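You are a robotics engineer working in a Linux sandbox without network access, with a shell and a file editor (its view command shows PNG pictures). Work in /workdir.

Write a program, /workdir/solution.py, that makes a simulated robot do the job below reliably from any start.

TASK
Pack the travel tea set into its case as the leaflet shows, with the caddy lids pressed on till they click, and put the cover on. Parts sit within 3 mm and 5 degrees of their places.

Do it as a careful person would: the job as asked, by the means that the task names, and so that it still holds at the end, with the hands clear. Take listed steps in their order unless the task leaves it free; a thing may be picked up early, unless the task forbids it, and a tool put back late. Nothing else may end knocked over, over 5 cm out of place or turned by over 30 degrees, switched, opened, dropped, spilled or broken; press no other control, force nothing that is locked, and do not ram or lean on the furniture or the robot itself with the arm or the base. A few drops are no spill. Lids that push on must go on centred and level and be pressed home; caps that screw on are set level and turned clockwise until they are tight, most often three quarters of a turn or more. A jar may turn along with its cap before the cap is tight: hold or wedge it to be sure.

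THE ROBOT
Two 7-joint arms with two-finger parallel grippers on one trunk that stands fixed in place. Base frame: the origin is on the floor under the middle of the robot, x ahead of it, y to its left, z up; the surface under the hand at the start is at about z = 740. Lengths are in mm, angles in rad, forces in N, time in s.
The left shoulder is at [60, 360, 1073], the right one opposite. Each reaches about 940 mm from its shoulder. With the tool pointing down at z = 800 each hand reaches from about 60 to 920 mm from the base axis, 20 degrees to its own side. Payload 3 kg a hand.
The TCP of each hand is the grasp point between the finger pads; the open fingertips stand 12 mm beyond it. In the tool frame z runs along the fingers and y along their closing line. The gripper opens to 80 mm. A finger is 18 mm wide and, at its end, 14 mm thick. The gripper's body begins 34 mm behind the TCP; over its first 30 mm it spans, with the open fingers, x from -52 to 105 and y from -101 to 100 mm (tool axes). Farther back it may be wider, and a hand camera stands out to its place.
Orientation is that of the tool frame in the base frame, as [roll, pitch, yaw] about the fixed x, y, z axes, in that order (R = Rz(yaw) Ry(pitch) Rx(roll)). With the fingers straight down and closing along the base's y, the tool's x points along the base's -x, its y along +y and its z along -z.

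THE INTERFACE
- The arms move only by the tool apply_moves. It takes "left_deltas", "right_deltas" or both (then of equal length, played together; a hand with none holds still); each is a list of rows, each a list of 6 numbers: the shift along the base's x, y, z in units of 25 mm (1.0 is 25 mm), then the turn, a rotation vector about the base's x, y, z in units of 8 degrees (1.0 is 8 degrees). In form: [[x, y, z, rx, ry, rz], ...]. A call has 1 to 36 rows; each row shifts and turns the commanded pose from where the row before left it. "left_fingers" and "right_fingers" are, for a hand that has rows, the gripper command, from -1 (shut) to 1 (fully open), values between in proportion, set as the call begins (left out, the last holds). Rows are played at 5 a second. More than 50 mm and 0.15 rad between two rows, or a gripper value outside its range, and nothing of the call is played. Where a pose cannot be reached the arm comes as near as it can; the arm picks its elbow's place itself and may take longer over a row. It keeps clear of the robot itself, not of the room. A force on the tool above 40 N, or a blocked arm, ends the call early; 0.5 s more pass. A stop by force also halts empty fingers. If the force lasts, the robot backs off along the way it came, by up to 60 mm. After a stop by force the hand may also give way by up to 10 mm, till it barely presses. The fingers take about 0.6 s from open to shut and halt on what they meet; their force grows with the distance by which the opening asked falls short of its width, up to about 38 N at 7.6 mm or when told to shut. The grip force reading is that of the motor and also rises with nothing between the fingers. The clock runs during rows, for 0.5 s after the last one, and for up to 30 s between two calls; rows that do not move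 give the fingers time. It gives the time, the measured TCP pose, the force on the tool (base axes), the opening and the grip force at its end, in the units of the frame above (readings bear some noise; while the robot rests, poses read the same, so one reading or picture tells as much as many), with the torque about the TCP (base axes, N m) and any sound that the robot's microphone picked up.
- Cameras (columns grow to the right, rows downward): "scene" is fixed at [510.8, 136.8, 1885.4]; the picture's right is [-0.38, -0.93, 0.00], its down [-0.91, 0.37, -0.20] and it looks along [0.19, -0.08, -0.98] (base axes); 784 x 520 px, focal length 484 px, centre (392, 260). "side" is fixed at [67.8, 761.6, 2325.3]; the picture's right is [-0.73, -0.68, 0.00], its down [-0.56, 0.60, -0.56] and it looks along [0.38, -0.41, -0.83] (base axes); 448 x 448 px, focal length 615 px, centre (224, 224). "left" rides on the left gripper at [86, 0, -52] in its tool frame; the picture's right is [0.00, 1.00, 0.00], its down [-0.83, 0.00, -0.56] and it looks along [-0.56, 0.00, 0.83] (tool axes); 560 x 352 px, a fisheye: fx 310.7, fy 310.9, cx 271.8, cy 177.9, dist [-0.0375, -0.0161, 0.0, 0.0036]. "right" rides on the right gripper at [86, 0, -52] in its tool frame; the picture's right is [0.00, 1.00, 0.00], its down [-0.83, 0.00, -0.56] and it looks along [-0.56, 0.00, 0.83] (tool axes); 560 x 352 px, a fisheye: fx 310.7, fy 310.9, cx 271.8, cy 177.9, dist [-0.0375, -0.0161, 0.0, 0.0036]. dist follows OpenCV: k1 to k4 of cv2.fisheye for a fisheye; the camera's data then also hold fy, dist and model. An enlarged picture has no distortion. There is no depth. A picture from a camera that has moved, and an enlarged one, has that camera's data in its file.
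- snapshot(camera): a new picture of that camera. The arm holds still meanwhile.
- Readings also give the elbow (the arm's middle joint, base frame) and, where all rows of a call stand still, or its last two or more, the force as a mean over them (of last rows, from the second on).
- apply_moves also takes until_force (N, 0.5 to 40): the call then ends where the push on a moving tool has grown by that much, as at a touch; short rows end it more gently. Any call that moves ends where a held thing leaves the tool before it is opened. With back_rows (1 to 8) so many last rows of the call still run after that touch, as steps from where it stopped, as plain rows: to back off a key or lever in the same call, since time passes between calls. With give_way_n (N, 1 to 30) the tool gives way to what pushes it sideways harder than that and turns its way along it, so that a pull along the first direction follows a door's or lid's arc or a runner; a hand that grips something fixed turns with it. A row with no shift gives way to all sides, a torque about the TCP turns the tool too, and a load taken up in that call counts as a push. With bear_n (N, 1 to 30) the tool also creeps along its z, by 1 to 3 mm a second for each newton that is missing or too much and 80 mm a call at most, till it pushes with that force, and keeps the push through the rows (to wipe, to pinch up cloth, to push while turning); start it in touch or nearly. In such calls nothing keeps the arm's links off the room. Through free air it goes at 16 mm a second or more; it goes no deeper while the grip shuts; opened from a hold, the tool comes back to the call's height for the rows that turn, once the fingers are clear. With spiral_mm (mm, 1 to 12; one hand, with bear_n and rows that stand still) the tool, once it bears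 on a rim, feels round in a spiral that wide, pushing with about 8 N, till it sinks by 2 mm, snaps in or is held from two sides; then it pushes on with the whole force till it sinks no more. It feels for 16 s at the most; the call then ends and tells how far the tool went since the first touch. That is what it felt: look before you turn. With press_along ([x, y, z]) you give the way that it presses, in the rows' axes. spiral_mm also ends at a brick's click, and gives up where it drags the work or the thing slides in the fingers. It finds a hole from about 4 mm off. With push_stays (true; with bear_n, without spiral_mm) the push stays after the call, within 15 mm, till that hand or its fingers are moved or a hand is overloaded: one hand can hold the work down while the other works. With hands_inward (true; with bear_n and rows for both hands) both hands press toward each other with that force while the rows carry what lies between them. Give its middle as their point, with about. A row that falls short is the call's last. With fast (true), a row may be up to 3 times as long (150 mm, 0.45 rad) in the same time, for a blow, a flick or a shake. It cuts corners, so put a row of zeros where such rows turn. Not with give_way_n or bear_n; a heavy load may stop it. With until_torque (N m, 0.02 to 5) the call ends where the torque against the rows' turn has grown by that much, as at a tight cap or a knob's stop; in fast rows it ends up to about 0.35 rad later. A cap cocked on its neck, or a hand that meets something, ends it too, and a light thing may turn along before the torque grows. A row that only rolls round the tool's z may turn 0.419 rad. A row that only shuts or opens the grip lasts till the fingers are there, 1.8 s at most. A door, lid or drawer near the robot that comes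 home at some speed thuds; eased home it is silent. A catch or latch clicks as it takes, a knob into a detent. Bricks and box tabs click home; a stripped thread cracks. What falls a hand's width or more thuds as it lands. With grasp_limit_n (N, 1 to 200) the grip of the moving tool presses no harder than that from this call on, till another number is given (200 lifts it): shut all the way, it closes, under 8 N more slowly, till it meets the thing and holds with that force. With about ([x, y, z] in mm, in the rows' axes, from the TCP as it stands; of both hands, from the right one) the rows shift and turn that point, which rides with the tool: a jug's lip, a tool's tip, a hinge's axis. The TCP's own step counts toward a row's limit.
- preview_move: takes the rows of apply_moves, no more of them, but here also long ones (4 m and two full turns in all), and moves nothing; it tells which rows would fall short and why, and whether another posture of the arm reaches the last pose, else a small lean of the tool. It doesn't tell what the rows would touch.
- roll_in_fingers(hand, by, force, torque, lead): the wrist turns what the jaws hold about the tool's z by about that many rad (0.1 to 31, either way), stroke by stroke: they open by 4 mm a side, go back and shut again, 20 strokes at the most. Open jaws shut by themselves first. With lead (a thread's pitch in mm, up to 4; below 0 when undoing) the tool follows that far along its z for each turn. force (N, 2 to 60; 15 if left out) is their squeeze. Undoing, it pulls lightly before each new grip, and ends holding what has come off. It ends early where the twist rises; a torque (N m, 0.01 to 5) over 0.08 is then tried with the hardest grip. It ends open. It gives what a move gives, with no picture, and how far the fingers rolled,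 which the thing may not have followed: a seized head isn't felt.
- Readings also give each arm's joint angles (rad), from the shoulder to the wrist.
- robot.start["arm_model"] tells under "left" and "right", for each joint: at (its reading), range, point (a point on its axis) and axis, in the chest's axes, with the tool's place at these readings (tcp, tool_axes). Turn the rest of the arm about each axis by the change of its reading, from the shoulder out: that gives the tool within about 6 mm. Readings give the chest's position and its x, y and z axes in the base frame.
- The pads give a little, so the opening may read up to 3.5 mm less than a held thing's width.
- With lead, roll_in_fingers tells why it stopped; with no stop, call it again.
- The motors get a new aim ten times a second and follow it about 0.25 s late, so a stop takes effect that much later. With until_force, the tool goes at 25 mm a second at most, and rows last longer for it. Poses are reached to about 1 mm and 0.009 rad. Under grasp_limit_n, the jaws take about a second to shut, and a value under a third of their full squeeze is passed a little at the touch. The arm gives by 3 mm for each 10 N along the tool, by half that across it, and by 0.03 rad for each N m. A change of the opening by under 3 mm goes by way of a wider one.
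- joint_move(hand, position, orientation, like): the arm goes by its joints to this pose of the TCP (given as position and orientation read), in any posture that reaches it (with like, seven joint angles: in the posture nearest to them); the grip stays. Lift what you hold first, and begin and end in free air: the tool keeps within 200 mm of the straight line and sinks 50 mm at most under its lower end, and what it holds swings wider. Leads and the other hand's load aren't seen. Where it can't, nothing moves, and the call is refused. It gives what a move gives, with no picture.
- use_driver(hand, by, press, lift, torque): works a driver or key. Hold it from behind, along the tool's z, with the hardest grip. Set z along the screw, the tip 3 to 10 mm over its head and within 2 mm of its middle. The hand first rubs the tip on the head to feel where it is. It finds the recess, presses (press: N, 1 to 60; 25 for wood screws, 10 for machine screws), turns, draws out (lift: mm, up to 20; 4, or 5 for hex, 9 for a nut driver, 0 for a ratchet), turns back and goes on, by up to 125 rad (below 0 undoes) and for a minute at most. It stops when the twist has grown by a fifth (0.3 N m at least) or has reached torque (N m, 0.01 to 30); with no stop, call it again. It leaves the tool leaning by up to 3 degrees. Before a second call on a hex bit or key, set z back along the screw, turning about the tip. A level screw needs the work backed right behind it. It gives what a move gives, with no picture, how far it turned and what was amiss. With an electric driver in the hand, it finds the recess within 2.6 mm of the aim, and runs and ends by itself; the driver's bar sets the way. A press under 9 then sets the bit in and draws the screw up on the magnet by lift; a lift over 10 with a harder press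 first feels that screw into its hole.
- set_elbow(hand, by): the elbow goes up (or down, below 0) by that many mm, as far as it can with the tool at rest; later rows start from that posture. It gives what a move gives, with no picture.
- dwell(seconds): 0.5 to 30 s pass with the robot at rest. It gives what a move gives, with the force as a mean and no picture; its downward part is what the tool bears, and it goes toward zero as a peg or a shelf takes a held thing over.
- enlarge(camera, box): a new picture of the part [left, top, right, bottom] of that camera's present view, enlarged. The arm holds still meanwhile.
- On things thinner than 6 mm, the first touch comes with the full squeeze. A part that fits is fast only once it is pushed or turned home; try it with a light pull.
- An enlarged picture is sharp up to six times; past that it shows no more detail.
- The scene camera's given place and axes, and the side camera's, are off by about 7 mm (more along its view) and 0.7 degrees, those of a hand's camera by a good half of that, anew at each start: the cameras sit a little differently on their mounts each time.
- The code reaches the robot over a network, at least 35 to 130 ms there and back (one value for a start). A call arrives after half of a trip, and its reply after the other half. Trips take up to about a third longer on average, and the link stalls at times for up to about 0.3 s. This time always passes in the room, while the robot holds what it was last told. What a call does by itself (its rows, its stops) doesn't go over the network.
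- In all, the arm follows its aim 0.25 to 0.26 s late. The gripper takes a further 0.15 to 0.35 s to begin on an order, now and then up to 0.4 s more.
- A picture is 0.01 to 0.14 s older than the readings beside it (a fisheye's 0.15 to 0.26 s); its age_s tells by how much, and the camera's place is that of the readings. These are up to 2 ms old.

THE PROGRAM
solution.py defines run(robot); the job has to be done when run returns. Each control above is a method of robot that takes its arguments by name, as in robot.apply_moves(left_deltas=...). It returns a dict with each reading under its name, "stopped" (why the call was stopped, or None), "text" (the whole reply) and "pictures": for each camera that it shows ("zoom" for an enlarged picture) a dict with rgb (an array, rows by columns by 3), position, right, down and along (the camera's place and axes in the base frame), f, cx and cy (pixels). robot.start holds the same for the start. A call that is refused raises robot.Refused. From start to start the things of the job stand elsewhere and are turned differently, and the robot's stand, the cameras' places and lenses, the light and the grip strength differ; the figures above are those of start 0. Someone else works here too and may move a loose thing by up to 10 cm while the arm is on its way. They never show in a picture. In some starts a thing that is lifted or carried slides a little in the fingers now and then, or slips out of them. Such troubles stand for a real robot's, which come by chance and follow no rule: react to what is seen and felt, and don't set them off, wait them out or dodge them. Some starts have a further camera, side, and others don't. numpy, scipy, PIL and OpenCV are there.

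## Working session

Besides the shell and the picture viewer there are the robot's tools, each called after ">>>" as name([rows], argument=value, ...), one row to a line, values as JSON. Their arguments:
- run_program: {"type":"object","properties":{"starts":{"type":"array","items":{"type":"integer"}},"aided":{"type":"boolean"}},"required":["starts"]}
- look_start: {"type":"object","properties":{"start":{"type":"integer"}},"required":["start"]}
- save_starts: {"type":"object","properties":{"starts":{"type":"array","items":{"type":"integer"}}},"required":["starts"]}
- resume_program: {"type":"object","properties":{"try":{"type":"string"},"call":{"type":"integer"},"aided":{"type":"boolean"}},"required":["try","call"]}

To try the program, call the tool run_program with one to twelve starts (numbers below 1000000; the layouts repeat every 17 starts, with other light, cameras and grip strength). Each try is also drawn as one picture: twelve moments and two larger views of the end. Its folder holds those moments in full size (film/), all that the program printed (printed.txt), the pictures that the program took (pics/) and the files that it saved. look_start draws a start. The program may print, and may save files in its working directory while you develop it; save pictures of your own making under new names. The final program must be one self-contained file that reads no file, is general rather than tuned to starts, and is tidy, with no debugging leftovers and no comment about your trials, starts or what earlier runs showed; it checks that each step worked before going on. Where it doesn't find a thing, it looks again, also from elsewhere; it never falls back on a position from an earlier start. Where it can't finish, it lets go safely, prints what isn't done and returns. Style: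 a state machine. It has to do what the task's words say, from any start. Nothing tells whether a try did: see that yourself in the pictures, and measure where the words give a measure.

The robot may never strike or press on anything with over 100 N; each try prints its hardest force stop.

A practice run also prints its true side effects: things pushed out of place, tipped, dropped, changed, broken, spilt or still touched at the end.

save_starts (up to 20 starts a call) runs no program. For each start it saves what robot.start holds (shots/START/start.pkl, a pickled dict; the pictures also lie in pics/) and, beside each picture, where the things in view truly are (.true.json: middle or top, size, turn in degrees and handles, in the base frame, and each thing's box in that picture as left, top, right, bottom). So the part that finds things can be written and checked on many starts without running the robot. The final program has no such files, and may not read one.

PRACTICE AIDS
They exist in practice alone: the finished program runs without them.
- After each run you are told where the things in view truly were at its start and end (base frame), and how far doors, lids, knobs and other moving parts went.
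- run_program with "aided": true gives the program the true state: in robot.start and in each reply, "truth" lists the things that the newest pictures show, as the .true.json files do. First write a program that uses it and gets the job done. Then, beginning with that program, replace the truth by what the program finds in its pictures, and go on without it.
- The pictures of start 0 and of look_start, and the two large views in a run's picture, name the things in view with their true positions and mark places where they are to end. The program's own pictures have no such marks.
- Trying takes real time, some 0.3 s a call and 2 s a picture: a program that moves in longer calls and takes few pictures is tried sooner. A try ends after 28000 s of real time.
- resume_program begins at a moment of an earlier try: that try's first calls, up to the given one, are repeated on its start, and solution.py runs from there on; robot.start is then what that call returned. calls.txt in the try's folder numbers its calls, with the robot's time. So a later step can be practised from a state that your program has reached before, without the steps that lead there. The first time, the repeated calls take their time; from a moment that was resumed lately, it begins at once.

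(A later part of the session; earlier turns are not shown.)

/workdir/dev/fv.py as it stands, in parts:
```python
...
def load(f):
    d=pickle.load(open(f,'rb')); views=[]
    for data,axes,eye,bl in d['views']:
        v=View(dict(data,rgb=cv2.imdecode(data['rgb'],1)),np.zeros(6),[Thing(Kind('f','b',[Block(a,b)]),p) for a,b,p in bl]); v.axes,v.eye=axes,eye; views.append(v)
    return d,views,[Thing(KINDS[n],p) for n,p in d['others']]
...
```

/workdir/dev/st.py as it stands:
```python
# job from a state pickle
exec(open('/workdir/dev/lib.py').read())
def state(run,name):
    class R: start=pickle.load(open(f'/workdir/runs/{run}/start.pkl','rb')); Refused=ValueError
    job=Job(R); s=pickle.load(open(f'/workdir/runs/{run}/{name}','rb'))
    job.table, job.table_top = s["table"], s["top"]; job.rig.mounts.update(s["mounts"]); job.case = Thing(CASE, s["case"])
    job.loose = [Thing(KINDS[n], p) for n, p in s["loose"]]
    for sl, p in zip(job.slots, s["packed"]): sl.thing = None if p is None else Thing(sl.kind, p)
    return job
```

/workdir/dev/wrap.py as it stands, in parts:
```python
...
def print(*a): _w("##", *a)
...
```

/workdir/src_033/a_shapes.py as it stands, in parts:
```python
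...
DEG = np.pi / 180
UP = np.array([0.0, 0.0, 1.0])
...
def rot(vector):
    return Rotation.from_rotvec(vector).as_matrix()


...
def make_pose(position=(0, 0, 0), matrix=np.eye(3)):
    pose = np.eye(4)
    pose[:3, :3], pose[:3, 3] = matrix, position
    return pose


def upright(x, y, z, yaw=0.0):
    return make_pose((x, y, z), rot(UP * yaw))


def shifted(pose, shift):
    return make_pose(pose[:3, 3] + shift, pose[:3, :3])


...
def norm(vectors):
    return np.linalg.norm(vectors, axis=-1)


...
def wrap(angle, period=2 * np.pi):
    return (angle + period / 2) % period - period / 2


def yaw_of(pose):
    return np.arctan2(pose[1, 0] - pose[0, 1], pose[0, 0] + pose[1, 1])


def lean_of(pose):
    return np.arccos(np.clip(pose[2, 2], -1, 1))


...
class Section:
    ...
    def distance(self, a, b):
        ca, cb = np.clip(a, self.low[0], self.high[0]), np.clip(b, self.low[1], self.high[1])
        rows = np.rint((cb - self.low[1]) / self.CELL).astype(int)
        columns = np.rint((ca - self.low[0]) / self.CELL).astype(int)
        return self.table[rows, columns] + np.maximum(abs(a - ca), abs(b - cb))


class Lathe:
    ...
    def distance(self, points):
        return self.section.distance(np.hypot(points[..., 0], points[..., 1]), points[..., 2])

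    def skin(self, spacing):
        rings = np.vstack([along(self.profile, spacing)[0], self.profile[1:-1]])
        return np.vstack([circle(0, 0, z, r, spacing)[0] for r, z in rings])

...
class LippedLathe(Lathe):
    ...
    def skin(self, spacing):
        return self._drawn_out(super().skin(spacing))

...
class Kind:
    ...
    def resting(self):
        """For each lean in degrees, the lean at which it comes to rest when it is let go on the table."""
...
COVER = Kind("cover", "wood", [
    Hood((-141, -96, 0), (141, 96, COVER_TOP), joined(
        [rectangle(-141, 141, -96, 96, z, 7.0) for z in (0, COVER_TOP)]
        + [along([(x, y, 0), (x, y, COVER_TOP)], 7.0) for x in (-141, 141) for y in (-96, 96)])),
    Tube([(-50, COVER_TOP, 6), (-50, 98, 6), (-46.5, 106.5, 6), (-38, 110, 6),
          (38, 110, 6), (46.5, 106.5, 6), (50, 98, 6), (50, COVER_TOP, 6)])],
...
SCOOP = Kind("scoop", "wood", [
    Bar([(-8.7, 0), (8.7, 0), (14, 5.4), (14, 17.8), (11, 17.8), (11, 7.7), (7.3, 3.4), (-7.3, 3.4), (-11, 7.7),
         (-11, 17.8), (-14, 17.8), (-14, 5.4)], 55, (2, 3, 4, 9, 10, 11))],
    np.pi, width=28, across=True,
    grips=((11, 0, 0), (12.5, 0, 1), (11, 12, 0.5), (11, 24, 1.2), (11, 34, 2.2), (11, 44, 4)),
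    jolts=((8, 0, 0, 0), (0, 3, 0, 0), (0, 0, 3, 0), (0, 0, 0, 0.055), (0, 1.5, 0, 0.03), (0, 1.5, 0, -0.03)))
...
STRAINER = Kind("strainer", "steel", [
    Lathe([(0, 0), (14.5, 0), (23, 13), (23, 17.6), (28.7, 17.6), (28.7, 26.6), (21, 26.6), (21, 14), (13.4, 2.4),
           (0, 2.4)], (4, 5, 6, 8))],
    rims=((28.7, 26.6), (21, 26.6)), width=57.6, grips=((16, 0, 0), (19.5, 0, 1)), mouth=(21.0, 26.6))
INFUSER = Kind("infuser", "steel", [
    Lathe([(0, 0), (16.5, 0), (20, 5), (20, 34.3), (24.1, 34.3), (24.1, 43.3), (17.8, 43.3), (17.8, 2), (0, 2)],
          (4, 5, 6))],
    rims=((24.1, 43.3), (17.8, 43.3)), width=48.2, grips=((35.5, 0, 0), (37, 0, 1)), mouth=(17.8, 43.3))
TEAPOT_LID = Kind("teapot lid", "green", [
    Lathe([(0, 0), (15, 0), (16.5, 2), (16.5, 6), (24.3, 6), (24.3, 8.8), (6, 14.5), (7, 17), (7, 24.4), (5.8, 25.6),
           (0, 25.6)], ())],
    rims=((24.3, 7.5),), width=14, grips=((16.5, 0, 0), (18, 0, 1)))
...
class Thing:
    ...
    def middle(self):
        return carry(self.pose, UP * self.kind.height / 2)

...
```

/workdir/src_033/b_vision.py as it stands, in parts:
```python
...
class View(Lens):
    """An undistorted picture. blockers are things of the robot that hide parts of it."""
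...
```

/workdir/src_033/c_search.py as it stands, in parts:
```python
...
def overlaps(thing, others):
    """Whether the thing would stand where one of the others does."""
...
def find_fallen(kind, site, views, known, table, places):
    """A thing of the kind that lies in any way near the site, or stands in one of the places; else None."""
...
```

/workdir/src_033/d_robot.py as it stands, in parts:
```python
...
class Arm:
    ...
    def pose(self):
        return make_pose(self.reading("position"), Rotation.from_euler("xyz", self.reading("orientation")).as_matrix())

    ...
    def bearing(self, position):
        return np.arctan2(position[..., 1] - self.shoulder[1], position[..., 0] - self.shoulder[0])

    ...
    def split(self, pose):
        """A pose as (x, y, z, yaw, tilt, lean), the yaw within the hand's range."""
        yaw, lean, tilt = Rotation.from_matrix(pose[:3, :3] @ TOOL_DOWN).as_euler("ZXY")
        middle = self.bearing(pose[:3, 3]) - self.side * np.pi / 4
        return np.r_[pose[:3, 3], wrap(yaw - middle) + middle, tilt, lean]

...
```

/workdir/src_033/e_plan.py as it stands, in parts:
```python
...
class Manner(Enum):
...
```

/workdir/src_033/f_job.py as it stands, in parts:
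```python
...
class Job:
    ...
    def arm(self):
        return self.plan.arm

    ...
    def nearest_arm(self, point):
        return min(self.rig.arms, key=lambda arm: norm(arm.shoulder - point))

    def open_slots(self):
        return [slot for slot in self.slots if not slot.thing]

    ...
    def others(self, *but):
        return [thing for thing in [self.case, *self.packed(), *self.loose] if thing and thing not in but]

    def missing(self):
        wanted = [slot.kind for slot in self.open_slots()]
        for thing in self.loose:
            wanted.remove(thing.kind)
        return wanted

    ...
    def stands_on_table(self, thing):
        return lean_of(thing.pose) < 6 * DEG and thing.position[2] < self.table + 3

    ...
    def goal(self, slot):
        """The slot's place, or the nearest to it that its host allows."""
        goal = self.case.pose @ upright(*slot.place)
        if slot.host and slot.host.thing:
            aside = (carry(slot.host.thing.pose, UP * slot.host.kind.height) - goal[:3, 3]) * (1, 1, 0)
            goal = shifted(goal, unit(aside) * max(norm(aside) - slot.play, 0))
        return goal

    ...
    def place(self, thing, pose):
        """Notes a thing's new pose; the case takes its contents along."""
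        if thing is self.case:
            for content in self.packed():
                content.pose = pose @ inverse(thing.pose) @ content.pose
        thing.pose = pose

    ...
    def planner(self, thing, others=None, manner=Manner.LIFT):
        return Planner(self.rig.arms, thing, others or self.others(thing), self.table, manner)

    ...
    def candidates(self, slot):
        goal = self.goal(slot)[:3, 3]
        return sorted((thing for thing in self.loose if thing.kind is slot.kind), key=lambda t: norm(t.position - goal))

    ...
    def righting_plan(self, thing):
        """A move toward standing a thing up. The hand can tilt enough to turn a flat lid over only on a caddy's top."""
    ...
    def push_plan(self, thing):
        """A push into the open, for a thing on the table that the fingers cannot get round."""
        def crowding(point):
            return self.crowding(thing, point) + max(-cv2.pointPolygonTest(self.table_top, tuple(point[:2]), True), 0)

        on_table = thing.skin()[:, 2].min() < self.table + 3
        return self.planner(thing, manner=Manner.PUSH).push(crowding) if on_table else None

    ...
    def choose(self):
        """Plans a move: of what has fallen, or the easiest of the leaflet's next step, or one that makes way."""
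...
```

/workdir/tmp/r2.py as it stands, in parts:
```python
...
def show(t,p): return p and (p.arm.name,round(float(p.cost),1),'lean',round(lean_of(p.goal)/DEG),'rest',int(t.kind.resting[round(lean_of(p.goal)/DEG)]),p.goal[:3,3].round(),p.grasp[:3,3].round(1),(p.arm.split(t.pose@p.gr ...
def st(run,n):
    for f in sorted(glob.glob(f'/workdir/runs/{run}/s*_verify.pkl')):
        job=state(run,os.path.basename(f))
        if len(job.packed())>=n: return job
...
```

View /workdir/tmp/m.png

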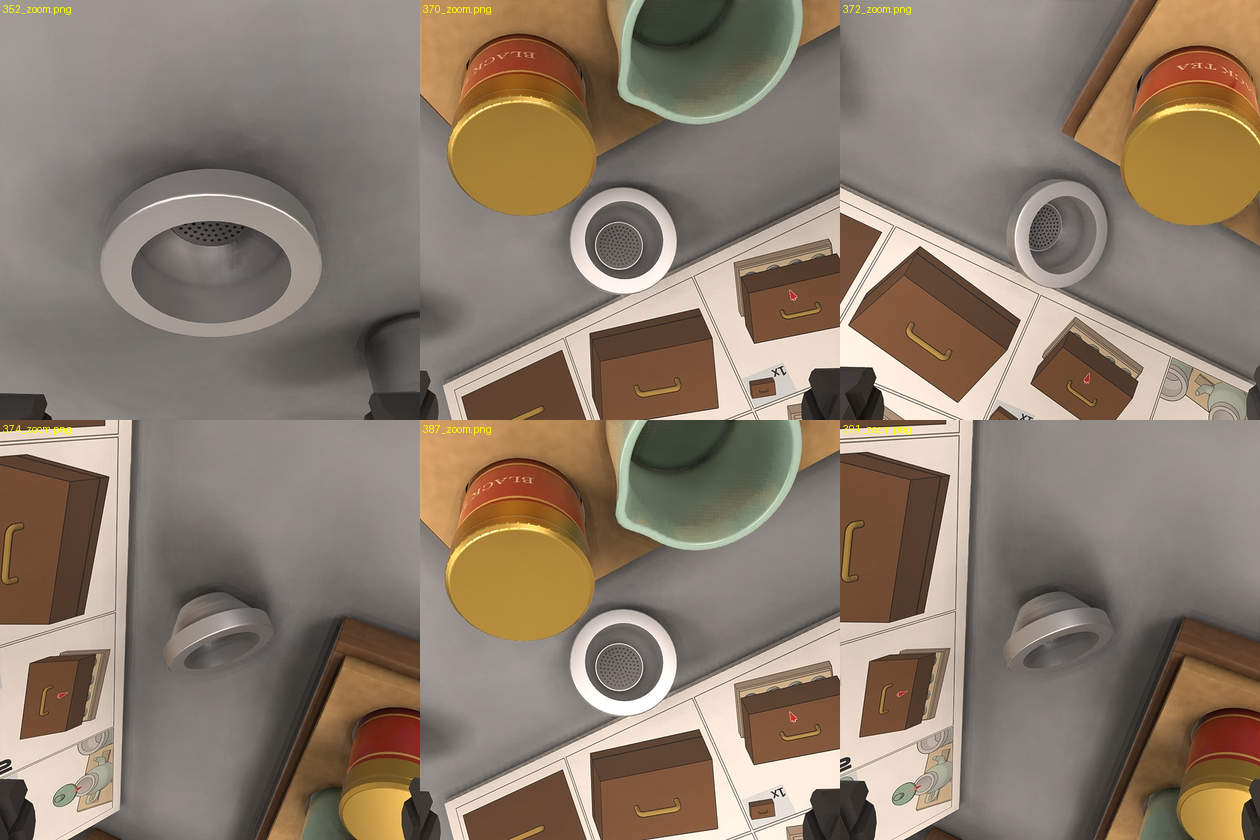

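```bash
cd /workdir && cat > tmp/q1.py <<'EOF'
exec(open('/workdir/tmp/r2.py').read().split("for run in")[0])
import json
from PIL import Image
def pic(run,n):
    d=json.load(open(f'/workdir/runs/{run}/pics/{n}_zoom.json')); d={k:np.array(v) if isinstance(v,list) else v for k,v in d.items()}
    d['rgb']=np.array(Image.open(f'/workdir/runs/{run}/pics/{n}_zoom.png').convert('RGB')); return View(d,np.zeros(6))
job=st('031_start153',13)
print(job.case.position,yaw_of(job.case.pose)/DEG,job.table,[a.shoulder for a in job.rig.arms])
job.place(job.case,upright(788,-63,job.table,-88.5*DEG))
L={t.kind:t for t in job.loose}
L[INFUSER].pose=upright(920,-341,job.table); L[TEAPOT_LID].pose=upright(828,-271,job.table); L[COVER].pose=upright(925,250,job.table,-np.pi/2)
job.loose.remove(L[STRAINER])
views=[pic('033_start176',n) for n in (370,372,374)]
t=find_fallen(STRAINER,np.array([948.,-177,760]),views,job.others(),job.table,[])
print(t and (t.middle,lean_of(t.pose)/DEG,t.pose[:3,2],t.match))
pickle.dump(t.pose,open('/workdir/tmp/str176.pkl','wb'))
job.loose.append(t)
P=job.planner(t)
print('usable',P.usable.sum(),P.usable.shape)
for a,(c,r) in P.picks.items(): print(a.name,np.isfinite(c).sum(),c.min(),(P.prices+c.min(1)).min())
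print(show(t,job.righting_plan(t)), job.push_plan(t))
EOF
python tmp/q1.py
```

```text
[787.27 -56.22 740.15] -90.53219657661207 740.1499758962921 [array([  60.1,  360.1, 1072.9]), array([  60.1, -359.9, 1072.9])]
(array([ 949.22, -179.98,  760.89]), np.float64(52.87013387418158), array([-0.67,  0.43,  0.6 ]), 0.45885294675827026)
usable 319 (252, 48)
left 0 inf inf
right 0 inf inf
None None
```

```bash
cd /workdir && grep -l "held thing left\|not in the fingers" runs/0{2[1-9],3[0-3]}_*/{log,printed}.txt 2>/dev/null | grep -v "^runs/032\|^runs/030" | while read f; do echo "== $f"; grep -n "held thing left\|not in the fingers\|FOUND\|no way\|Not done\|DROPPED" $f | grep -v "^[0-9]*:  c[0-9]" | cut -c1-170 | head -8; done 2>/dev/null | head -150
```

```text
== runs/021_start17/log.txt
36:  DROPPED scoop 9 26
209:  DROPPED cup 7 21
351:  DROPPED red caddy 4 17
435:  DROPPED caddy lid 3 14
== runs/021_start19/log.txt
67:  DROPPED cup 1 12
156:  DROPPED cup 19 24
169:## choose: no way to take the lower cup 3
180:## choose: no way to take the lower cup 3
191:## choose: no way to take the lower cup 3
202:## choose: no way to take the lower cup 3
213:## choose: no way to take the lower cup 3
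224:## choose: no way to take the lower cup 3
== runs/025_start104/log.txt
341:## carry: the right arm stopped in row 8 (right hand): the held thing left the tool; the commanded pose is now the measured one
352:  FOUND e233_pitcher site[ 810.5 -346.   769.1] -> [ 810.4 -345.9  769.2] lean0 m0.85 cpu16
370:  FOUND e251_pitcher site[ 756.  -318.3  769.1] -> [ 755.9 -318.3  769.3] lean0 m0.80 cpu16
== runs/028_start116/log.txt
450:## carry: the right arm stopped in row 7 (right hand): the held thing left the tool; the commanded pose is now the measured one
463:  FOUND e318_strainer site[ 801.3 -435.5  753.7] -> [ 800.4 -435.3  753.7] lean0 m0.77 cpu11
== runs/028_start120/log.txt
77:  FOUND e079_cup site[637.9 117.3 755.9] -> [638.3 117.4 755.9] lean0 m0.72 cpu7
289:## carry: the right arm stopped in row 9 (right hand): the held thing left the tool; the commanded pose is now the measured one
302:  FOUND e218_blue_caddy site[ 741.5 -347.   779.9] -> [ 745.8 -340.8  761.3] lean90 m0.78 cpu8
332:  FOUND e244_blue_caddy site[657.5 194.9 779.9] -> [662.8 194.1 761.2] lean90 m0.77 cpu8
362:  FOUND e270_blue_caddy site[659.5 302.9 769.4] -> [660.  303.6 769. ] lean0 m0.67 cpu8
== runs/029_start121/log.txt
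566:## carry: the left arm stopped in row 10 (left hand): the held thing left the tool; the commanded pose is now the measured one
574:  FOUND cover [887.1 260.9 797.5] yaw90.4 lean0.2 m0.89
== runs/029_start126/log.txt
185:## carry: the left arm stopped in row 8 (left hand): the held thing left the tool; the commanded pose is now the measured one
442:## Not done: upper cup 3, blue caddy, red caddy, lid of the blue caddy, lid of the red caddy, pitcher, teapot, strainer, infuser, teapot lid, cover
== runs/029_start131/log.txt
41:## carry: the right arm stopped in row 7 (right hand): the held thing left the tool; the commanded pose is now the measured one
54:  FOUND e065_scoop site[ 701.  -450.6  749.2] -> [ 701.  -450.4  749.1] lean0 m0.84 cpu17
108:  FOUND e106_cup site[708.7 139.9 756.3] -> [709.3 139.6 756.1] lean1 m0.79 cpu9
== runs/031_start147/log.txt
379:## carry: the right arm stopped in row 8 (right hand): the held thing left the tool; the commanded pose is now the measured one
392:  FOUND e270_pitcher site[ 803.3 -364.4  769.3] -> [ 804.3 -364.3  769.4] lean0 m0.70 cpu15
== runs/031_start150/log.txt
372:## carry: the right arm stopped in row 8 (right hand): the held thing left the tool; the commanded pose is now the measured one
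392:  FOUND e200_red_caddy site[ 790.9 -264.8  780.3] -> [ 796.4 -257.8  761.8] lean90 m0.76 cpu9
440:  FOUND e231_red_caddy site[663.3 237.1 780.3] -> [670.2 237.7 762.1] lean90 m0.80 cpu9
490:  FOUND e263_red_caddy site[708.  229.1 769.8] -> [709.4 228.7 769.5] lean0 m0.73 cpu9
== runs/031_start151/log.txt
290:## carry: the right arm stopped in row 14 (right hand): the held thing left the tool; the commanded pose is now the measured one
303:  FOUND e224_red_caddy site[ 728.3 -299.3  769.7] -> [ 728.  -300.4  769.3] lean0 m0.60 cpu9
307:  FOUND e230_blue_caddy site[ 724.3 -242.1  780.2] -> [ 733.  -244.2  774.1] lean54 m0.76 cpu9
324:## carry: the right arm stopped in row 8 (right hand): the held thing left the tool; the commanded pose is now the measured one
337:  FOUND e259_blue_caddy site[ 736.2 -219.7  780.2] -> [ 719.7 -226.7  769.3] lean0 m0.61 cpu9
== runs/031_start153/log.txt
186:## carry: the left arm stopped in row 12 (left hand): the held thing left the tool; the commanded pose is now the measured one
199:  FOUND e158_cup site[669.2 286.4 756.1] -> [671.4 286.8 756.3] lean0 m0.68 cpu9
== runs/033_start169/printed.txt
1:carry: the left arm stopped in row 7 (left hand): the held thing left the tool; the commanded pose is now the measured one
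== runs/033_start176/printed.txt
2:carry: the right arm stopped in row 17 (right hand): the held thing left the tool; the commanded pose is now the measured one
3:choose: no way to take the strainer
4:choose: no way to take the strainer
5:choose: no way to take the strainer
6:choose: no way to take the strainer
7:choose: no way to take the strainer
8:choose: no way to take the strainer
9:choose: no way to take the strainer
```

```bash
cd /workdir && ls -d runs/029_* runs/031_* | tr '\n' ' ' && cat > tmp/mc.py <<'EOF'
"""planner coverage for toppled things: python mc.py SEED0 SEED1 [kinds]"""
import os; os.environ["OMP_NUM_THREADS"]=os.environ["OPENBLAS_NUM_THREADS"]="1"
exec(open('/workdir/dev/st.py').read()); cv2.setNumThreads(1)
RUNS=[os.path.basename(r) for r in sorted(glob.glob('/workdir/runs/029_*')+glob.glob('/workdir/runs/031_*')) if not r.endswith('126')]
def lay(job,k,xy,lean,az,spin):
    R=rot(UP*az)@rot(np.array([0,lean*DEG,0]))@rot(UP*spin); t=Thing(k,make_pose((0,0,0),R))
    t.pose=shifted(t.pose,np.r_[xy-t.middle[:2],job.table-t.skin()[:,2].min()]); return t
def case(seed,kinds=None):
    g=np.random.default_rng(seed)
    while True:
        run=RUNS[g.integers(len(RUNS))]; fs=sorted(glob.glob(f'/workdir/runs/{run}/s*_verify.pkl'))
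        job=state(run,os.path.basename(fs[g.integers(len(fs))]))
        if not job.open_slots() or job.missing() or any(not job.stands_on_table(t) for t in job.loose): continue
        slot=job.open_slots()[0]; k=slot.kind
        if k in (COVER,SCOOP) or kinds and k.name not in kinds: continue
        t0=job.candidates(slot)[0]; job.loose.remove(t0)
        rests=[r for r in sorted(set(k.resting.tolist())) if r>20]
        w=np.array([(k.resting==r).sum()*(0.25 if r>120 else 1) for r in rests],float)
        for _ in range(30):
            s=g.random()**1.5; xy=(t0.position*(1-s)+job.goal(slot)[:3,3]*s)[:2]+g.normal(0,45,2)
            t=lay(job,k,xy,g.choice(rests,p=w/w.sum()),g.random()*6.283,np.pi/2 if k.period else 0)
            sk=t.skin(); low=sk*(1,1,0)+UP*(job.table+8)
            if xy[0]>600 and not overlaps(t,job.others()) and min(min(o.distance(sk).min(),o.distance(low).min()) for o in job.others())>0.5:
                job.loose.append(t); return job,t,run
def simulate(job,t,most=12):
    steps=[]
    for i in range(most):
        try: job.choose()
        except Trouble as e: return False,steps
        p=job.plan
        if p is None: return False,steps
        th=p.thing; l=lean_of(p.goal)/DEG
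        steps.append(f"{p.arm.name[0]}:{p.manner.name}{'' if th is t else '('+th.kind.name+')'}:{l:.0f}:c{p.cost:.0f}")
        if job.slot:
            if th is t or not t.toppled: return True,steps
            th.pose=p.goal; job.loose.remove(th); job.slot.thing=th
        elif p.manner is Manner.LIFT and l>1 and p.goal[2,3]<job.table+80:
            mid=Thing(th.kind,p.goal).middle; az=np.arctan2(p.goal[1,2],p.goal[0,2]); r=th.kind.resting[round(l)]
            th.pose=lay(job,th.kind,mid[:2],r,az,np.pi/2 if th.kind.period else 0).pose
        else: job.place(th,p.goal)
    return False,steps
if __name__=='__main__':
    seeds=range(int(sys.argv[1]),int(sys.argv[2])) if sys.argv[1]!='-' else map(int,sys.argv[2].split(','))
    for seed in seeds:
        job,t,run=case(seed,sys.argv[3:]); t0=time.time(); m=t.middle.round(); l=lean_of(t.pose)/DEG
        a=job.nearest_arm(m); d=norm((m-a.shoulder)[:2]); face=wrap(np.arctan2(t.pose[1,2],t.pose[0,2])-a.bearing(m))/DEG
        gap=min(o.distance(t.skin()).min() for o in job.others(t))
        ok,steps=simulate(job,t)
        print(seed,'OK ' if ok else 'BAD',t.kind.name,m[:2],f"lean{l:.0f} d{d:.0f} face{face:.0f} gap{gap:.0f}",' '.join(steps),f"{time.time()-t0:.0f}s",flush=True)
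EOF
(timeout 560 python tmp/mc.py 0 100 > tmp/mc_a.txt 2>&1 &) ; timeout 560 python tmp/mc.py 100 200 > tmp/mc_b.txt 2>&1; cat tmp/mc_a.txt tmp/mc_b.txt | awk '{print $2}' | sort | uniq -c; grep -h -v " OK " tmp/mc_a.txt tmp/mc_b.txt | cut -c1-220
```

```text
runs/029_start121 runs/029_start122 runs/029_start123 runs/029_start124 runs/029_start125 runs/029_start126 runs/029_start127 runs/029_start128 runs/029_start129 runs/029_start130 runs/029_start131 runs/029_start132 runs/031_start145 runs/031_start146 runs/031_start147 runs/031_start148 runs/031_start149 runs/031_start150 runs/031_start151 runs/031_start152 runs/031_start153 runs/031_start154 runs/031_start155 runs/031_start156      44 BAD
    151 OK
0 BAD teapot [ 961. -255.] lean116 d907 face-38 gap49 r:LIFT(teapot lid):0:c3 2s
1 BAD caddy lid [ 699. -239.] lean91 d651 face142 gap8 r:LIFT(teapot lid):0:c1 2s
13 BAD teapot lid [900. -91.] lean138 d882 face-162 gap44  1s
15 BAD teapot [ 933. -188.] lean180 d890 face108 gap17 r:LIFT:121:c47 r:LIFT:57:c35 1s
23 BAD teapot [ 923. -196.] lean91 d878 face139 gap45 r:LIFT(teapot lid):0:c1 2s
24 BAD cup [794. 113.] lean67 d774 face-125 gap7  1s
27 BAD teapot [ 926. -258.] lean180 d872 face-82 gap28 r:LIFT:91:c36 1s
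31 BAD cup [799. 180.] lean180 d761 face-102 gap4 l:LIFT(cup):0:c4 2s
37 BAD teapot [ 877. -271.] lean55 d822 face125 gap31 r:PUSH:55:c-23 r:PUSH:55:c-8 r:LIFT(infuser):0:c8 3s
43 BAD teapot [ 896. -322.] lean91 d837 face78 gap30 r:LIFT(infuser):0:c4 r:LIFT(teapot lid):0:c1 4s
51 BAD cup [764. 134.] lean67 d739 face-124 gap15  1s
52 BAD teapot [ 897. -184.] lean91 d855 face-23 gap17 r:LIFT(teapot lid):0:c2 2s
55 BAD teapot lid [ 899. -149.] lean138 d865 face-160 gap24  1s
57 BAD teapot [ 918. -187.] lean90 d875 face45 gap25 r:LIFT(teapot lid):0:c2 2s
59 BAD pitcher [ 913. -153.] lean89 d878 face44 gap3 r:LIFT(teapot lid):0:c2 r:LIFT(teapot):0:c11 3s
65 BAD cup [749. 151.] lean180 d720 face148 gap12 l:LIFT:175:c59 l:LIFT:175:c58 l:LIFT:175:c58 l:LIFT:175:c58 l:LIFT:175:c58 l:LIFT:175:c58 l:LIFT:175:c58 l:LIFT:175:c58 l:LIFT:175:c58 l:LIFT:175:c58 l:LIFT:175:c58 l:LIF
66 BAD teapot [ 877. -335.] lean55 d817 face156 gap37 r:PUSH:55:c-11 r:LIFT(teapot lid):0:c1 2s
74 BAD caddy lid [ 679. -243.] lean91 d630 face-9 gap16 r:LIFT(caddy lid):0:c1 2s
76 BAD teapot lid [899. -99.] lean138 d879 face51 gap17  1s
77 BAD infuser [ 996. -353.] lean81 d936 face140 gap112  1s
86 BAD teapot [ 977. -260.] lean90 d922 face-81 gap67 r:LIFT(teapot lid):0:c2 2s
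100 BAD infuser [ 908. -219.] lean180 d860 face-155 gap13 r:LIFT(teapot lid):0:c3 2s
103 BAD cup [787. 154.] lean180 d756 face53 gap2  1s
104 BAD teapot lid [ 847. -143.] lean139 d816 face-173 gap4  1s
105 BAD pitcher [894. -97.] lean89 d874 face57 gap8 r:PUSH:89:c-7 r:LIFT(teapot):0:c5 r:LIFT(teapot lid):0:c1 4s
107 BAD teapot [ 969. -224.] lean116 d919 face74 gap23  1s
115 BAD teapot [ 739. -289.] lean90 d683 face-124 gap55 r:LIFT(teapot lid):0:c1 2s
123 BAD teapot [ 966. -247.] lean56 d913 face-75 gap79 r:LIFT(teapot lid):0:c1 2s
124 BAD infuser [ 944. -358.] lean81 d884 face119 gap99 r:PUSH:81:c-8 r:PUSH:81:c-2 r:LIFT(teapot lid):0:c1 3s
128 BAD teapot [ 960. -150.] lean90 d924 face-40 gap83 r:LIFT(teapot lid):0:c1 2s
140 BAD teapot [ 849. -308.] lean55 d791 face-84 gap20 r:PUSH:55:c-54 r:PUSH:55:c-19 r:PUSH:55:c-2 2s
148 BAD teapot [ 990. -138.] lean90 d956 face-34 gap70  1s
155 BAD cup [806. 271.] lean66 d751 face154 gap3  1s
161 BAD caddy lid [ 666. -236.] lean91 d618 face144 gap17 r:LIFT(caddy lid):0:c3 2s
163 BAD infuser [ 978. -410.] lean81 d920 face-176 gap155  1s
166 BAD teapot [ 939. -282.] lean180 d882 face-123 gap41 r:LIFT:91:c37 1s
168 BAD cup [756. 115.] lean67 d738 face145 gap18  1s
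170 BAD infuser [ 960. -396.] lean82 d901 face-48 gap160  1s
174 BAD infuser [ 930. -486.] lean82 d879 face83 gap163 r:PUSH:82:c-0 1s
183 BAD teapot [ 909. -363.] lean116 d849 face131 gap30 r:LIFT(infuser):0:c7 r:LIFT(strainer):0:c2 4s
192 BAD teapot [ 912. -248.] lean56 d859 face-93 gap22 r:LIFT(teapot lid):0:c3 2s
197 BAD infuser [ 933. -436.] lean82 d876 face35 gap154  1s
198 BAD infuser [ 883. -184.] lean82 d842 face-48 gap10 r:LIFT(teapot lid):0:c2 2s
199 BAD teapot [ 811. -380.] lean90 d751 face-12 gap3 r:LIFT(strainer):0:c2 r:LIFT(teapot lid):0:c3 r:LIFT(infuser):0:c3 7s
```

```bash
cd /workdir && python tmp/chk.py tmp/t031.txt x; grep -h "^## " runs/031_start15[3-6]/log.txt | cut -c1-150 | head -80; cat start0/pics/*.true.json 2>/dev/null | head -5; ls shots | head -3; cat shots/0/pics/*scene*.true.json 2>/dev/null | cut -c1-900
```

```text
145 tea1.3 inf0.3 lid1.2 pit0.3 str1.5 c0.6 c0.9 c1.2 c1.0 c0.6 c1.7 red0.9 blu0.6 sco1.2 cov1.4 | worst 1.7 mm, 0 deg teapot [-1.3  0.1]
146 tea0.4 inf1.3 lid1.3 pit1.1 str1.1 c0.6 c0.5 c1.5 c1.5 c1.8 c1.5 red0.8 blu1.4 sco1.4 cov1.4 | worst 1.8 mm, 1 deg teapot [-0.3  0.3]
147 tea1.9 inf1.3 lid2.4 pit1.1 str0.7 c0.6 c0.5 c1.5 c1.5 c1.7 c0.5 red1.8 blu0.9 sco0.2 cov0.0 | worst 2.4 mm, 2 deg teapot [-1.4  1.3]
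148 tea0.9 inf0.9 lid1.6 pit0.3 str0.3 c1.7 c1.6 c1.6 c0.7 c1.3 c0.7 red0.8 blu1.7 sco0.3 cov0.0 | worst 1.7 mm, 1 deg teapot [-0.4  0.8]
149 tea0.5 inf1.5 lid0.5 pit0.6 str0.7 c1.6 c1.2 c1.2 c1.9 c0.6 c0.6 red0.8 blu1.3 sco1.6 cov1.4 | worst 1.9 mm, 0 deg teapot [-0.5  0.1]
150 tea1.4 inf1.4 lid0.7 pit1.5 str0.7 c1.4 c0.9 c0.7 c0.7 c0.4 c0.5 red1.4 blu1.6 sco1.5 cov1.0 | worst 1.6 mm, 1 deg teapot [-0.6  1.3]
151 tea1.6 inf1.6 lid0.8 pit1.4 str0.7 c1.3 c0.7 c0.5 c1.2 c0.2 c0.7 red1.5 blu1.1 sco1.1 cov1.0 | worst 1.6 mm, 2 deg teapot [-1.5 -0.5]
152 tea0.8 inf0.6 lid0.8 pit0.8 str0.8 c0.7 c1.3 c1.0 c0.7 c1.0 c1.1 red0.4 blu1.3 sco0.3 cov1.0 | worst 1.3 mm, 1 deg teapot [-0.6 -0.5]
153 tea1.2 inf0.7 lid1.7 pit0.3 str1.1 c1.1 c1.1 c1.1 c2.2 c1.1 c0.1 red1.1 blu1.0 sco1.2 cov1.4 | worst 2.2 mm, 3 deg teapot [-1.   0.7]
154 tea2.3 inf2.1 lid2.1 pit1.4 str0.8 c0.7 c0.8 c0.7 c0.9 c1.1 c0.9 red1.4 blu1.6 sco1.3 cov1.0 | worst 2.3 mm, 1 deg teapot [-2.2  0.8]
155 tea2.0 inf2.9 lid2.0 pit1.1 str0.4 c1.6 c1.7 c1.7 c0.5 c1.4 c0.8 red1.0 blu1.2 sco1.2 cov1.0 | worst 2.9 mm, 2 deg teapot [-0.6  1.9]
156 tea2.3 inf1.9 lid1.9 pit0.6 str0.5 c1.8 c1.5 c1.0 c1.0 c1.6 c1.8 red1.4 blu1.4 sco0.7 cov0.0 | worst 2.3 mm, 1 deg teapot [-2.2  0.6]
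teapot [-1.04  0.57] [0.63 0.69]
infuser [-0.56  1.02] [0.54 0.87]
lid [-0.39  1.08] [0.61 0.82]
pitcher [0.13 0.42] [0.6  0.66]
strainer [0.32 0.24] [0.61 0.42]
c [0.33 0.68] [0.88 0.35]
c [-0.02  0.1 ] [0.98 0.55]
c [0.65 0.32] [0.81 0.52]
c [0.77 0.35] [0.76 0.51]
c [-0.    0.39] [0.96 0.57]
c [0.49 0.43] [0.64 0.48]
red [-0.19  0.14] [0.9  0.68]
blue [-0.37  0.64] [0.77 0.72]
scoop [0.14 0.18] [0.69 0.84]
cover [ 0.65 -0.43] [0.46 0.52]
## held f003_carry_scoop m0.53 [-0.1  0.6 -0. ] [ 0. -0.  0.]
## scoop [-0.2 -0.4  0. ] 0.0 -179.4 m0.69 
## lower cup 1 [0.2 0.7 0. ] 0.0 82.7 m0.71 
## lower cup 2 [0.6 0.7 0. ] 0.0 75.0 m0.77 
## lower cup 3 [ 0.9 -0.8  0. ] 0.0 22.7 m0.67 
## upper cup 1 [-0.6  0.1  0. ] 0.0 67.2 m0.74 
## carry: the left arm stopped in row 12 (left hand): the held thing left the tool; the commanded pose is now the measured one
## upper cup 2 [-0.2  0.5  0. ] 0.0 7.5 m0.75 
## upper cup 3 [1.3 0.4 0. ] 0.0 60.2 m0.83 
## blue caddy [ 0.   0.1 -0. ] 0.0 104.7 m0.82 
## red caddy [0.3 0.2 0. ] 0.0 82.5 m0.84 
## lid of the blue caddy [-1.5  0.3 -0. ] 0.0 97.5 m0.73 
## lid of the red caddy [0.3 0.2 0. ] 0.0 105.0 m0.75 
## pitcher [-1.  -0.5 -0. ] 0.0 -0.7 m0.84 
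## teapot [-0.3  1.5  0. ] 0.0 1.4 m0.89 
## strainer [0.4 0.2 0. ] 0.0 120.2 m0.85 
## infuser [0.2 1.2 0. ] 0.0 97.4 m0.78 
## teapot lid [-0.5  1.7  0. ] 0.0 67.4 m0.84 
## inspect True ['scoop 0.20', 'upper cup 0.24', 'upper cup 0.12', 'upper cup 0.54', 'lid of th 0.47', 'lid of th 0.16', 'strainer 0.15', 'teapot li 0
## cover [ 0.4 -0.7  0. ] 0.0 -179.9 m0.70 
## The tea set is packed and the cover is on.
## scoop [-0.7  0.5  0. ] 0.0 -179.8 m0.68 
## lower cup 1 [0.5 1.3 0. ] 0.0 82.6 m0.76 
## lower cup 2 [0.  0.9 0. ] 0.0 15.0 m0.76 
## lower cup 3 [-0.6 -0.5  0. ] 0.0 60.0 m0.79 
## upper cup 1 [0.5 0.6 0. ] 0.0 60.0 m0.79 
## upper cup 2 [0.2 1.8 0. ] 0.0 37.3 m0.77 
## upper cup 3 [-0.   0.6  0. ] 0.0 60.2 m0.72 
## red caddy [-0.1  0.1  0. ] 0.0 97.5 m0.78 
## blue caddy [ 0.   0.3 -0. ] 0.0 105.0 m0.82 
## lid of the blue caddy [-0.6  0.7 -0. ] 0.0 97.4 m0.66 
## lid of the red caddy [-0.1  0.7 -0. ] 0.0 105.0 m0.65 
## pitcher [1.7 0.7 0. ] 0.0 0.6 m0.75 
## teapot [-1.1 -0.   0. ] 0.0 -0.1 m0.87 
## strainer [ 1.3 -0.   0. ] 0.0 120.0 m0.79 
## infuser [-1.   1.6  0. ] 0.0 119.9 m0.84 
## teapot lid [-0.5  1.5  0. ] 0.0 104.9 m0.83 
## inspect True ['scoop 0.39', 'upper cup 0.20', 'upper cup 0.45', 'upper cup 0.25', 'lid of th 0.22', 'lid of th 0.67', 'strainer 0.50', 'teapot li 0
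## cover [-0.4 -0.4  0. ] 0.0 -179.9 m0.69 
## The tea set is packed and the cover is on.
## scoop [0.5 0.8 0. ] 0.0 -179.9 m0.64 
## lower cup 1 [0.6 0.4 0. ] 0.0 82.5 m0.75 
## lower cup 2 [0.9 0.3 0. ] 0.0 67.6 m0.72 
## lower cup 3 [-0.1 -0.4  0. ] 0.0 -7.5 m0.78 
## upper cup 1 [0.3 0.7 0. ] 0.0 67.3 m0.80 
## upper cup 2 [0.5 0.7 0. ] 0.0 60.2 m0.71 
## upper cup 3 [ 0.9 -0.5  0. ] 0.0 52.3 m0.79 
## blue caddy [-0.8  1.8  0. ] 0.0 105.3 m0.85 
## red caddy [-0.6 -0.2  0. ] 0.0 97.4 m0.82 
## lid of the blue caddy [-0.7  1.1  0. ] 0.0 120.0 m0.57 
## lid of the red caddy [-0.7 -1.2  0. ] 0.0 105.0 m0.64 
## pitcher [-0.1  1.5  0. ] 0.0 -2.6 m0.76 
## teapot [-0.8  1.7  0. ] 0.0 0.5 m0.81 
## strainer [ 0.3 -0.3  0. ] 0.0 112.5 m0.81 
## held f081_carry_infuser m0.79 [ 1.4  2.5 -0.4] [-0.3  3.6  0. ]
## infuser [-0.2  1.7  0. ] 0.0 119.9 m0.88 
## teapot lid [-1.   1.8  0. ] 0.0 82.6 m0.84 
## inspect True ['scoop 0.32', 'upper cup 0.14', 'upper cup 0.32', 'upper cup 0.48', 'lid of th 0.41', 'lid of th 0.44', 'strainer 0.10', 'teapot li 0
## cover [ 0.4 -0.2  0. ] 0.0 -179.8 m0.69 
## The tea set is packed and the cover is on.
## scoop [ 0.1  0.5 -0. ] 0.0 -179.7 m0.68 
## lower cup 1 [0.6 0.2 0. ] 0.0 90.1 m0.78 
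## lower cup 2 [0.6 0.4 0. ] 0.0 82.7 m0.73 
## lower cup 3 [-0.4 -0.1  0. ] 0.0 67.3 m0.74 
## upper cup 1 [1.8 2.4 0. ] 0.0 75.1 m0.81 CORRECT
## upper cup 1 [1.5 0.9 0. ] 0.0 74.9 m0.78 
## upper cup 2 [-0.6  1.5  0. ] 0.0 67.4 m0.71 
## upper cup 3 [-0.4  0.7  0. ] 0.0 60.3 m0.79 
## blue caddy [ 0.7  1.  -0. ] 0.0 112.3 m0.80 
## red caddy [-0.7  1.1 -0. ] 0.0 105.0 m0.76 
## lid of the blue caddy [ 0.6  1.3 -0. ] 0.0 112.5 m0.65 
## lid of the red caddy [-0.1  0.9 -0. ] 0.0 97.5 m0.69 
## pitcher [ 0.3 -0.2  0. ] 0.0 0.1 m0.73 
## teapot [-1.   0.7  0. ] 0.0 -0.6 m0.73 
## strainer [0.1 0.3 0. ] 0.0 119.9 m0.79 
## infuser [-0.2  2.   0. ] 0.0 127.5 m0.86 
## teapot lid [-0.9  1.9 -0. ] 0.0 97.5 m0.53 
## inspect False ['scoop 0.26', 'upper cup 0.57', 'upper cup 0.40', 'upper cup 0.28', 'lid of th 0.36', 'lid of th 0.31', 'strainer 0.17', 'infuser 0.
## teapot lid [1.  1.6 0. ] 0.0 97.4 m0.59 
## inspect True ['scoop 0.27', 'upper cup 0.59', 'upper cup 0.39', 'upper cup 0.26', 'lid of th 0.40', 'lid of th 0.29', 'strainer 0.21', 'teapot li 0
0
1
10
{"time_s": 0.0, "things": [{"name": "tea case", "centre": [787.0, -55.0, 758.0], "size": [282.0, 192.0, 36.0], "yaw": -91.0, "tilt": 0, "foot_top_z": [740.0, 776.0], "box": [352, 167, 491, 282]}, {"name": "small teapot", "centre": [946.0, -303.0, 765.0], "size": [116.0, 63.0, 50.0], "yaw": -47.0, "tilt": 0, "foot_top_z": [740.0, 790.0], "box": [475, 106, 502, 149]}, {"name": "tall infuser", "centre": [937.0, -440.0, 761.0], "size": [47.0, 47.0, 43.0], "yaw": -89.0, "tilt": 0, "foot_top_z": [740.0, 783.0], "box": [529, 101, 551, 125]}, {"name": "small teapot lid", "centre": [812.0, -280.0, 753.0], "size": [49.0, 49.0, 26.0], "yaw": -81.0, "tilt": 0, "foot_top_z": [740.0, 766.0], "box": [490, 173, 510, 192]}, {"name": "tea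 pitcher", "centre": [818.0, -369.0, 769.0], "size": [53.0, 53.0, 58.0], "yaw": -96.0, "tilt": 0, "foot_top_z": [740.0, 798.0], "box": [521, 149, 551, 178]}, {"name": "sh
```

```bash
cd /workdir && cat > tmp/q2.py <<'EOF'
import re,glob,numpy as np,sys,collections
np.set_printoptions(precision=2,suppress=True)
for pat in sys.argv[1:]:
    D=collections.defaultdict(list)
    for f in sorted(glob.glob(f'/workdir/runs/{pat}_*/log.txt')):
        seen=set()
        for l in open(f):
            m=re.match(r"## ([a-z0-9 ]+?) \[([-\d. ]+)\] ([\d.]+) ([-\d.]+) m",l)
            if m and m[1] not in seen:
                seen.add(m[1]); D[m[1]].append(np.array(m[2].split(),float)[:2])
    print(pat)
    for k,v in D.items():
        v=np.array(v); print(f"  {k:24s} n{len(v)}",v.mean(0),v.std(0),"max %.1f"%np.linalg.norm(v,axis=1).max())
EOF
python tmp/q2.py 029 031; grep -n -A32 "^SEAT teapot$" runs/031_start155/log.txt | cut -c1-230 | head -50;  grep -B9 "^SEAT teapot$" runs/031_start155/log.txt | cut -c1-230
```

```text
029
  scoop                    n12 [-0.1   0.14] [0.47 0.48] max 1.2
  lower cup 1              n12 [0.05 0.11] [0.63 0.63] max 1.6
  lower cup 2              n12 [0.26 0.22] [0.8  0.68] max 1.6
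  lower cup 3              n12 [-0.28 -0.32] [0.81 0.71] max 1.5
  upper cup 1              n12 [0.02 0.74] [0.39 0.8 ] max 2.2
  upper cup 2              n12 [0.42 0.56] [0.87 0.35] max 1.9
  upper cup 3              n11 [0.25 0.6 ] [0.72 0.72] max 2.4
  red caddy                n11 [-0.08  0.54] [0.76 0.53] max 1.5
  blue caddy               n11 [-0.6   0.52] [0.5  0.72] max 2.0
  lid of the blue caddy    n11 [-0.7   0.83] [0.71 0.89] max 2.2
  lid of the red caddy     n11 [-0.23  0.62] [0.72 0.53] max 1.5
  pitcher                  n11 [-0.23  0.56] [0.46 0.93] max 1.7
  teapot                   n11 [-0.44  0.33] [0.55 0.43] max 1.5
  strainer                 n11 [-0.09  0.56] [0.36 0.83] max 2.2
  infuser                  n11 [-0.56  0.49] [0.55 0.4 ] max 1.3
  teapot lid               n11 [-0.46  1.21] [0.45 0.55] max 2.2
  cover                    n11 [0.25 0.18] [0.5  0.77] max 1.7
031
  scoop                    n12 [-0.1   0.16] [0.54 0.52] max 1.3
  lower cup 1              n12 [0.19 0.67] [0.61 0.34] max 1.6
  lower cup 2              n12 [0.55 0.43] [0.65 0.39] max 1.6
  lower cup 3              n12 [-0.09 -0.25] [0.9  0.55] max 1.6
  upper cup 1              n12 [0.25 0.87] [0.64 0.85] max 3.0
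  upper cup 2              n12 [0.43 0.65] [0.81 0.71] max 1.9
  upper cup 3              n12 [0.27 0.27] [0.83 0.57] max 1.7
  blue caddy               n12 [-0.1   0.57] [0.63 0.56] max 2.0
  red caddy                n12 [-0.26  0.22] [0.72 0.56] max 1.5
  lid of the blue caddy    n12 [-0.45  0.78] [0.82 0.56] max 1.5
  lid of the red caddy     n12 [-0.28  0.2 ] [0.55 0.72] max 1.5
  pitcher                  n12 [0.11 0.36] [0.65 0.61] max 1.8
  teapot                   n12 [-0.48  0.43] [0.44 0.76] max 1.9
  strainer                 n12 [0.22 0.29] [0.51 0.37] max 1.4
  infuser                  n12 [-0.56  0.97] [0.45 0.74] max 2.2
  teapot lid               n12 [-0.68  0.98] [0.57 0.79] max 2.7
  cover                    n12 [0.26 0.07] [0.57 0.44] max 1.7
396:SEAT teapot
397-  c263 t527.5 r n3 d[  2.4  -0.8 -18. ] -> [818.9  14.6 807.1] ytl[ 39.7 -19.8  -0.1] F[ 0.5  0.3 -0.2] w63.6 g32.7 j[0.4, 1.2, 0.2] {'until_force': 8.0}  
398-  c264 t528.5 r n2 d[-1.9 -0.4 -0.2] -> [817.4  14.6 807.1] ytl[ 39.7 -19.8  -0.1] F[ 0.3  0.  -0.8] w63.6 g32.8 j[0.4, 1.2, 0.2]   
399-  c265 t529.5 r n2 d[-0.4 -0.4 -0.2] -> [816.5  13.8 806.6] ytl[ 39.7 -19.8  -0.1] F[-0.5  0.5 -0.7] w63.6 g33.0 j[0.4, 1.2, 0.2]   
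400-  c266 t530.5 r n2 d[0.5 0.4 0.3] -> [816.4  13.8 806.5] ytl[ 39.7 -19.8  -0.1] F[-0.6  0.1 -1.1] w63.6 g33.2 j[0.4, 1.2, 0.2]   
401-  c267 t531.5 r n2 d[0.6 0.4 0.4] -> [818.   14.  807.2] ytl[ 39.7 -19.8  -0.1] F[-0.6 -0.1 -1. ] w63.6 g32.8 j[0.4, 1.2, 0.2]   
402-  c268 t532.8 r n4 d[  0.    0.  -11.4] -> [818.7  14.4 798. ] ytl[ 39.7 -19.8  -0.1] F[-0.5  0.1 -0.5] w63.6 g33.4 j[0.4, 1.2, 0.2] {'until_force': 6.0} STOP row 4 (right hand): the force on the tool changed by as much as w 
403-RELEASE teapot
404-  c269 t534.6 r n4 d[0. 0. 0.] -> [818.7  14.4 798. ] ytl[ 39.7 -19.8  -0.1] F[ 0.  -0.5  0.1] w69.1 g0.1 j[0.4, 1.2, 0.2] {'right_fingers': 0.73}  
405-  c270 t536.3 r n6 d[ 0.   0.  55.6] -> [818.9  14.7 854. ] ytl[ 39.7 -19.8  -0.1] F[-1.4  1.   0. ] w69.1 g0.0 j[0.3, 1.1, 0.2]   
406-VERIFY teapot
407-  f072_verify_case c271 ok=True m0.67 at[770.4 -53.4 740.4] yaw-88.29 lean0.0 moved[-0.2 -0.8 -0. ] [-0.   0.  -0.1]
408-  f073_verify_teapot c271 ok=True m0.81 at[820.1  14.9 758.4] yaw-87.76 lean0.0 moved[ 1.6 -0.  -0. ] [-0.   0.   0.5]
409-## teapot [-0.8  1.7  0. ] 0.0 0.5 m0.81 
410-CHOOSE teapot
411-  plan right strainer at[ 823.4 -442.7  740.4] to[822.3 -85.8 798.4] lean0>0 cost1.5 LIFT grasp[-0.4 -0.1 32.6] open71.6 cpu0.4
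412-APPROACH strainer
413-  c272 t542.7 r n18 d[   4.1 -457.5  -41.9] -> [ 822.  -441.7  811.3] ytl[15.1 -8.  -0.1] F[ 0.2 -0.2  1.1] w71.2 g0.0 j[-0.2, 1.0, 0.1] {'right_fingers': 0.7899999999999998}  
414-  f074_approach_strainer c273 ok=True m0.80 at[ 823.  -443.7  740.4] yaw-0.00 lean0.0 moved[-0.4 -1.  -0. ] [0. 0. 0.]
415-GRASP strainer
416-  c274 t543.9 r n2 d[  0.6  -2.1 -28.2] -> [ 822.5 -445.8  782.8] ytl[15.  -8.  -0.1] F[-0.7  0.7 -0.5] w71.2 g0.0 j[-0.2, 1.0, 0.1]   
417-  c275 t544.9 r n2 d[0.1 2.  0.2] -> [ 823.3 -443.5  783.4] ytl[15.1 -8.  -0.1] F[-0.6  0.3  0.5] w71.2 g0.1 j[-0.2, 1.0, 0.1]   
418-  c276 t545.8 r n2 d[-0.7 -0.3 -0.4] -> [ 823.4 -443.5  783.5] ytl[15.1 -8.  -0.1] F[0.5 0.  0.2] w71.2 g0.1 j[-0.2, 1.0, 0.1]   
419-  c277 t547.0 r n3 d[ -0.8  -0.3 -10.4] -> [ 823.  -444.8  773.3] ytl[15.  -8.  -0.1] F[-0.5  0.1  0. ] w71.2 g0.0 j[-0.2, 1.0, 0.1] {'until_force': 7.0}  
420-  c278 t547.9 r n2 d[-0.4  1.  -0.2] -> [ 822.3 -442.6  772.8] ytl[15.1 -8.  -0.1] F[0.3 0.6 0.9] w71.2 g0.1 j[-0.2, 1.0, 0.1]   
421-  c279 t548.9 r n2 d[ 0.3 -1.2  0.3] -> [ 822.3 -444.1  773.4] ytl[15.  -8.  -0.1] F[-0.8  0.5  0.5] w71.2 g0.1 j[-0.2, 1.0, 0.1]   
422-  c280 t551.6 r n6 d[0. 0. 0.] -> [ 822.3 -444.2  773.3] ytl[15.  -7.8  0.4] F[ 0.5  0.4 -0.2] w55.8 g20.0 j[-0.2, 1.0, 0.1] {'grasp_limit_n': 20.0, 'right_fingers': -1.0}  
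423-CARRY strainer
424-  c281 t556.7 r n22 d[ -0.5 357.7  89.2] -> [822.  -85.6 861.6] ytl[38.7 -8.1 -0.2] F[0.7 0.7 0.1] w55.8 g19.1 j[0.2, 1.1, 0.2]   
425-  f075_carry_strainer c282 HELD m0.81 at[823.  -84.9 828.7] yaw23.76 lean0.1 moved[0.5 0.1 0. ] [ 0. -0.  0.]
426-  f076_carry_case c282 ok=True m0.88 at[770.3 -52.4 740.4] yaw-88.47 lean0.0 moved[-0.2  1.  -0. ] [-0.  -0.  -0.2]
427-  f077_carry_pitcher c282 ok=True m0.72 at[822.3 -85.3 758.4] yaw-90.77 lean0.0 moved[-0.3 -0.3  0. ] [ 0.  -0.   0.3]
428-SEAT strainer
  f069_approach_teapot c257 ok=True m0.85 at[ 885.8 -285.4  740.5] yaw-124.99 lean0.0 moved[0.1 0.4 0. ] [ 0.  0. -0.]
GRASP teapot
  c258 t514.5 r n2 d[ -2.   -0.3 -28.9] -> [ 884.4 -285.1  806.2] ytl[  2.5 -20.1   0.2] F[-0.3  0.6  0.1] w78.0 g0.1 j[0.1, 1.1, -0.0]   
  c259 t516.4 r n6 d[  0.4  -0.3 -26.4] -> [ 884.4 -285.   780. ] ytl[  2.5 -20.1   0.2] F[0.4 0.1 0.7] w78.0 g0.1 j[0.1, 1.2, -0.0] {'until_force': 7.0}  
  c260 t518.5 r n6 d[0. 0. 0.] -> [ 884.4 -285.2  780.2] ytl[  2.5 -19.8  -0.1] F[-0.6  0.  -0.6] w63.6 g32.9 j[0.1, 1.2, -0.0] {'grasp_limit_n': 30.0, 'right_fingers': -1.0}  
CARRY teapot
  c261 t523.6 r n22 d[-67.4 299.5  44.5] -> [814.7  14.9 824.9] ytl[ 39.1 -20.3   0.4] F[ 0.  -0.6 -0.7] w63.6 g33.2 j[0.3, 1.2, 0.2]   
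  f070_carry_teapot c262 HELD m0.76 at[816.2  16.  785.1] yaw-88.94 lean0.5 moved[ 0.2  0.4 -0.3] [ 0.2 -0.2 -0.6]
  f071_carry_case c262 ok=True m0.87 at[770.6 -52.6 740.4] yaw-88.22 lean0.0 moved[ 0.2  0.  -0. ] [-0.  0.  0.]
SEAT teapot
```

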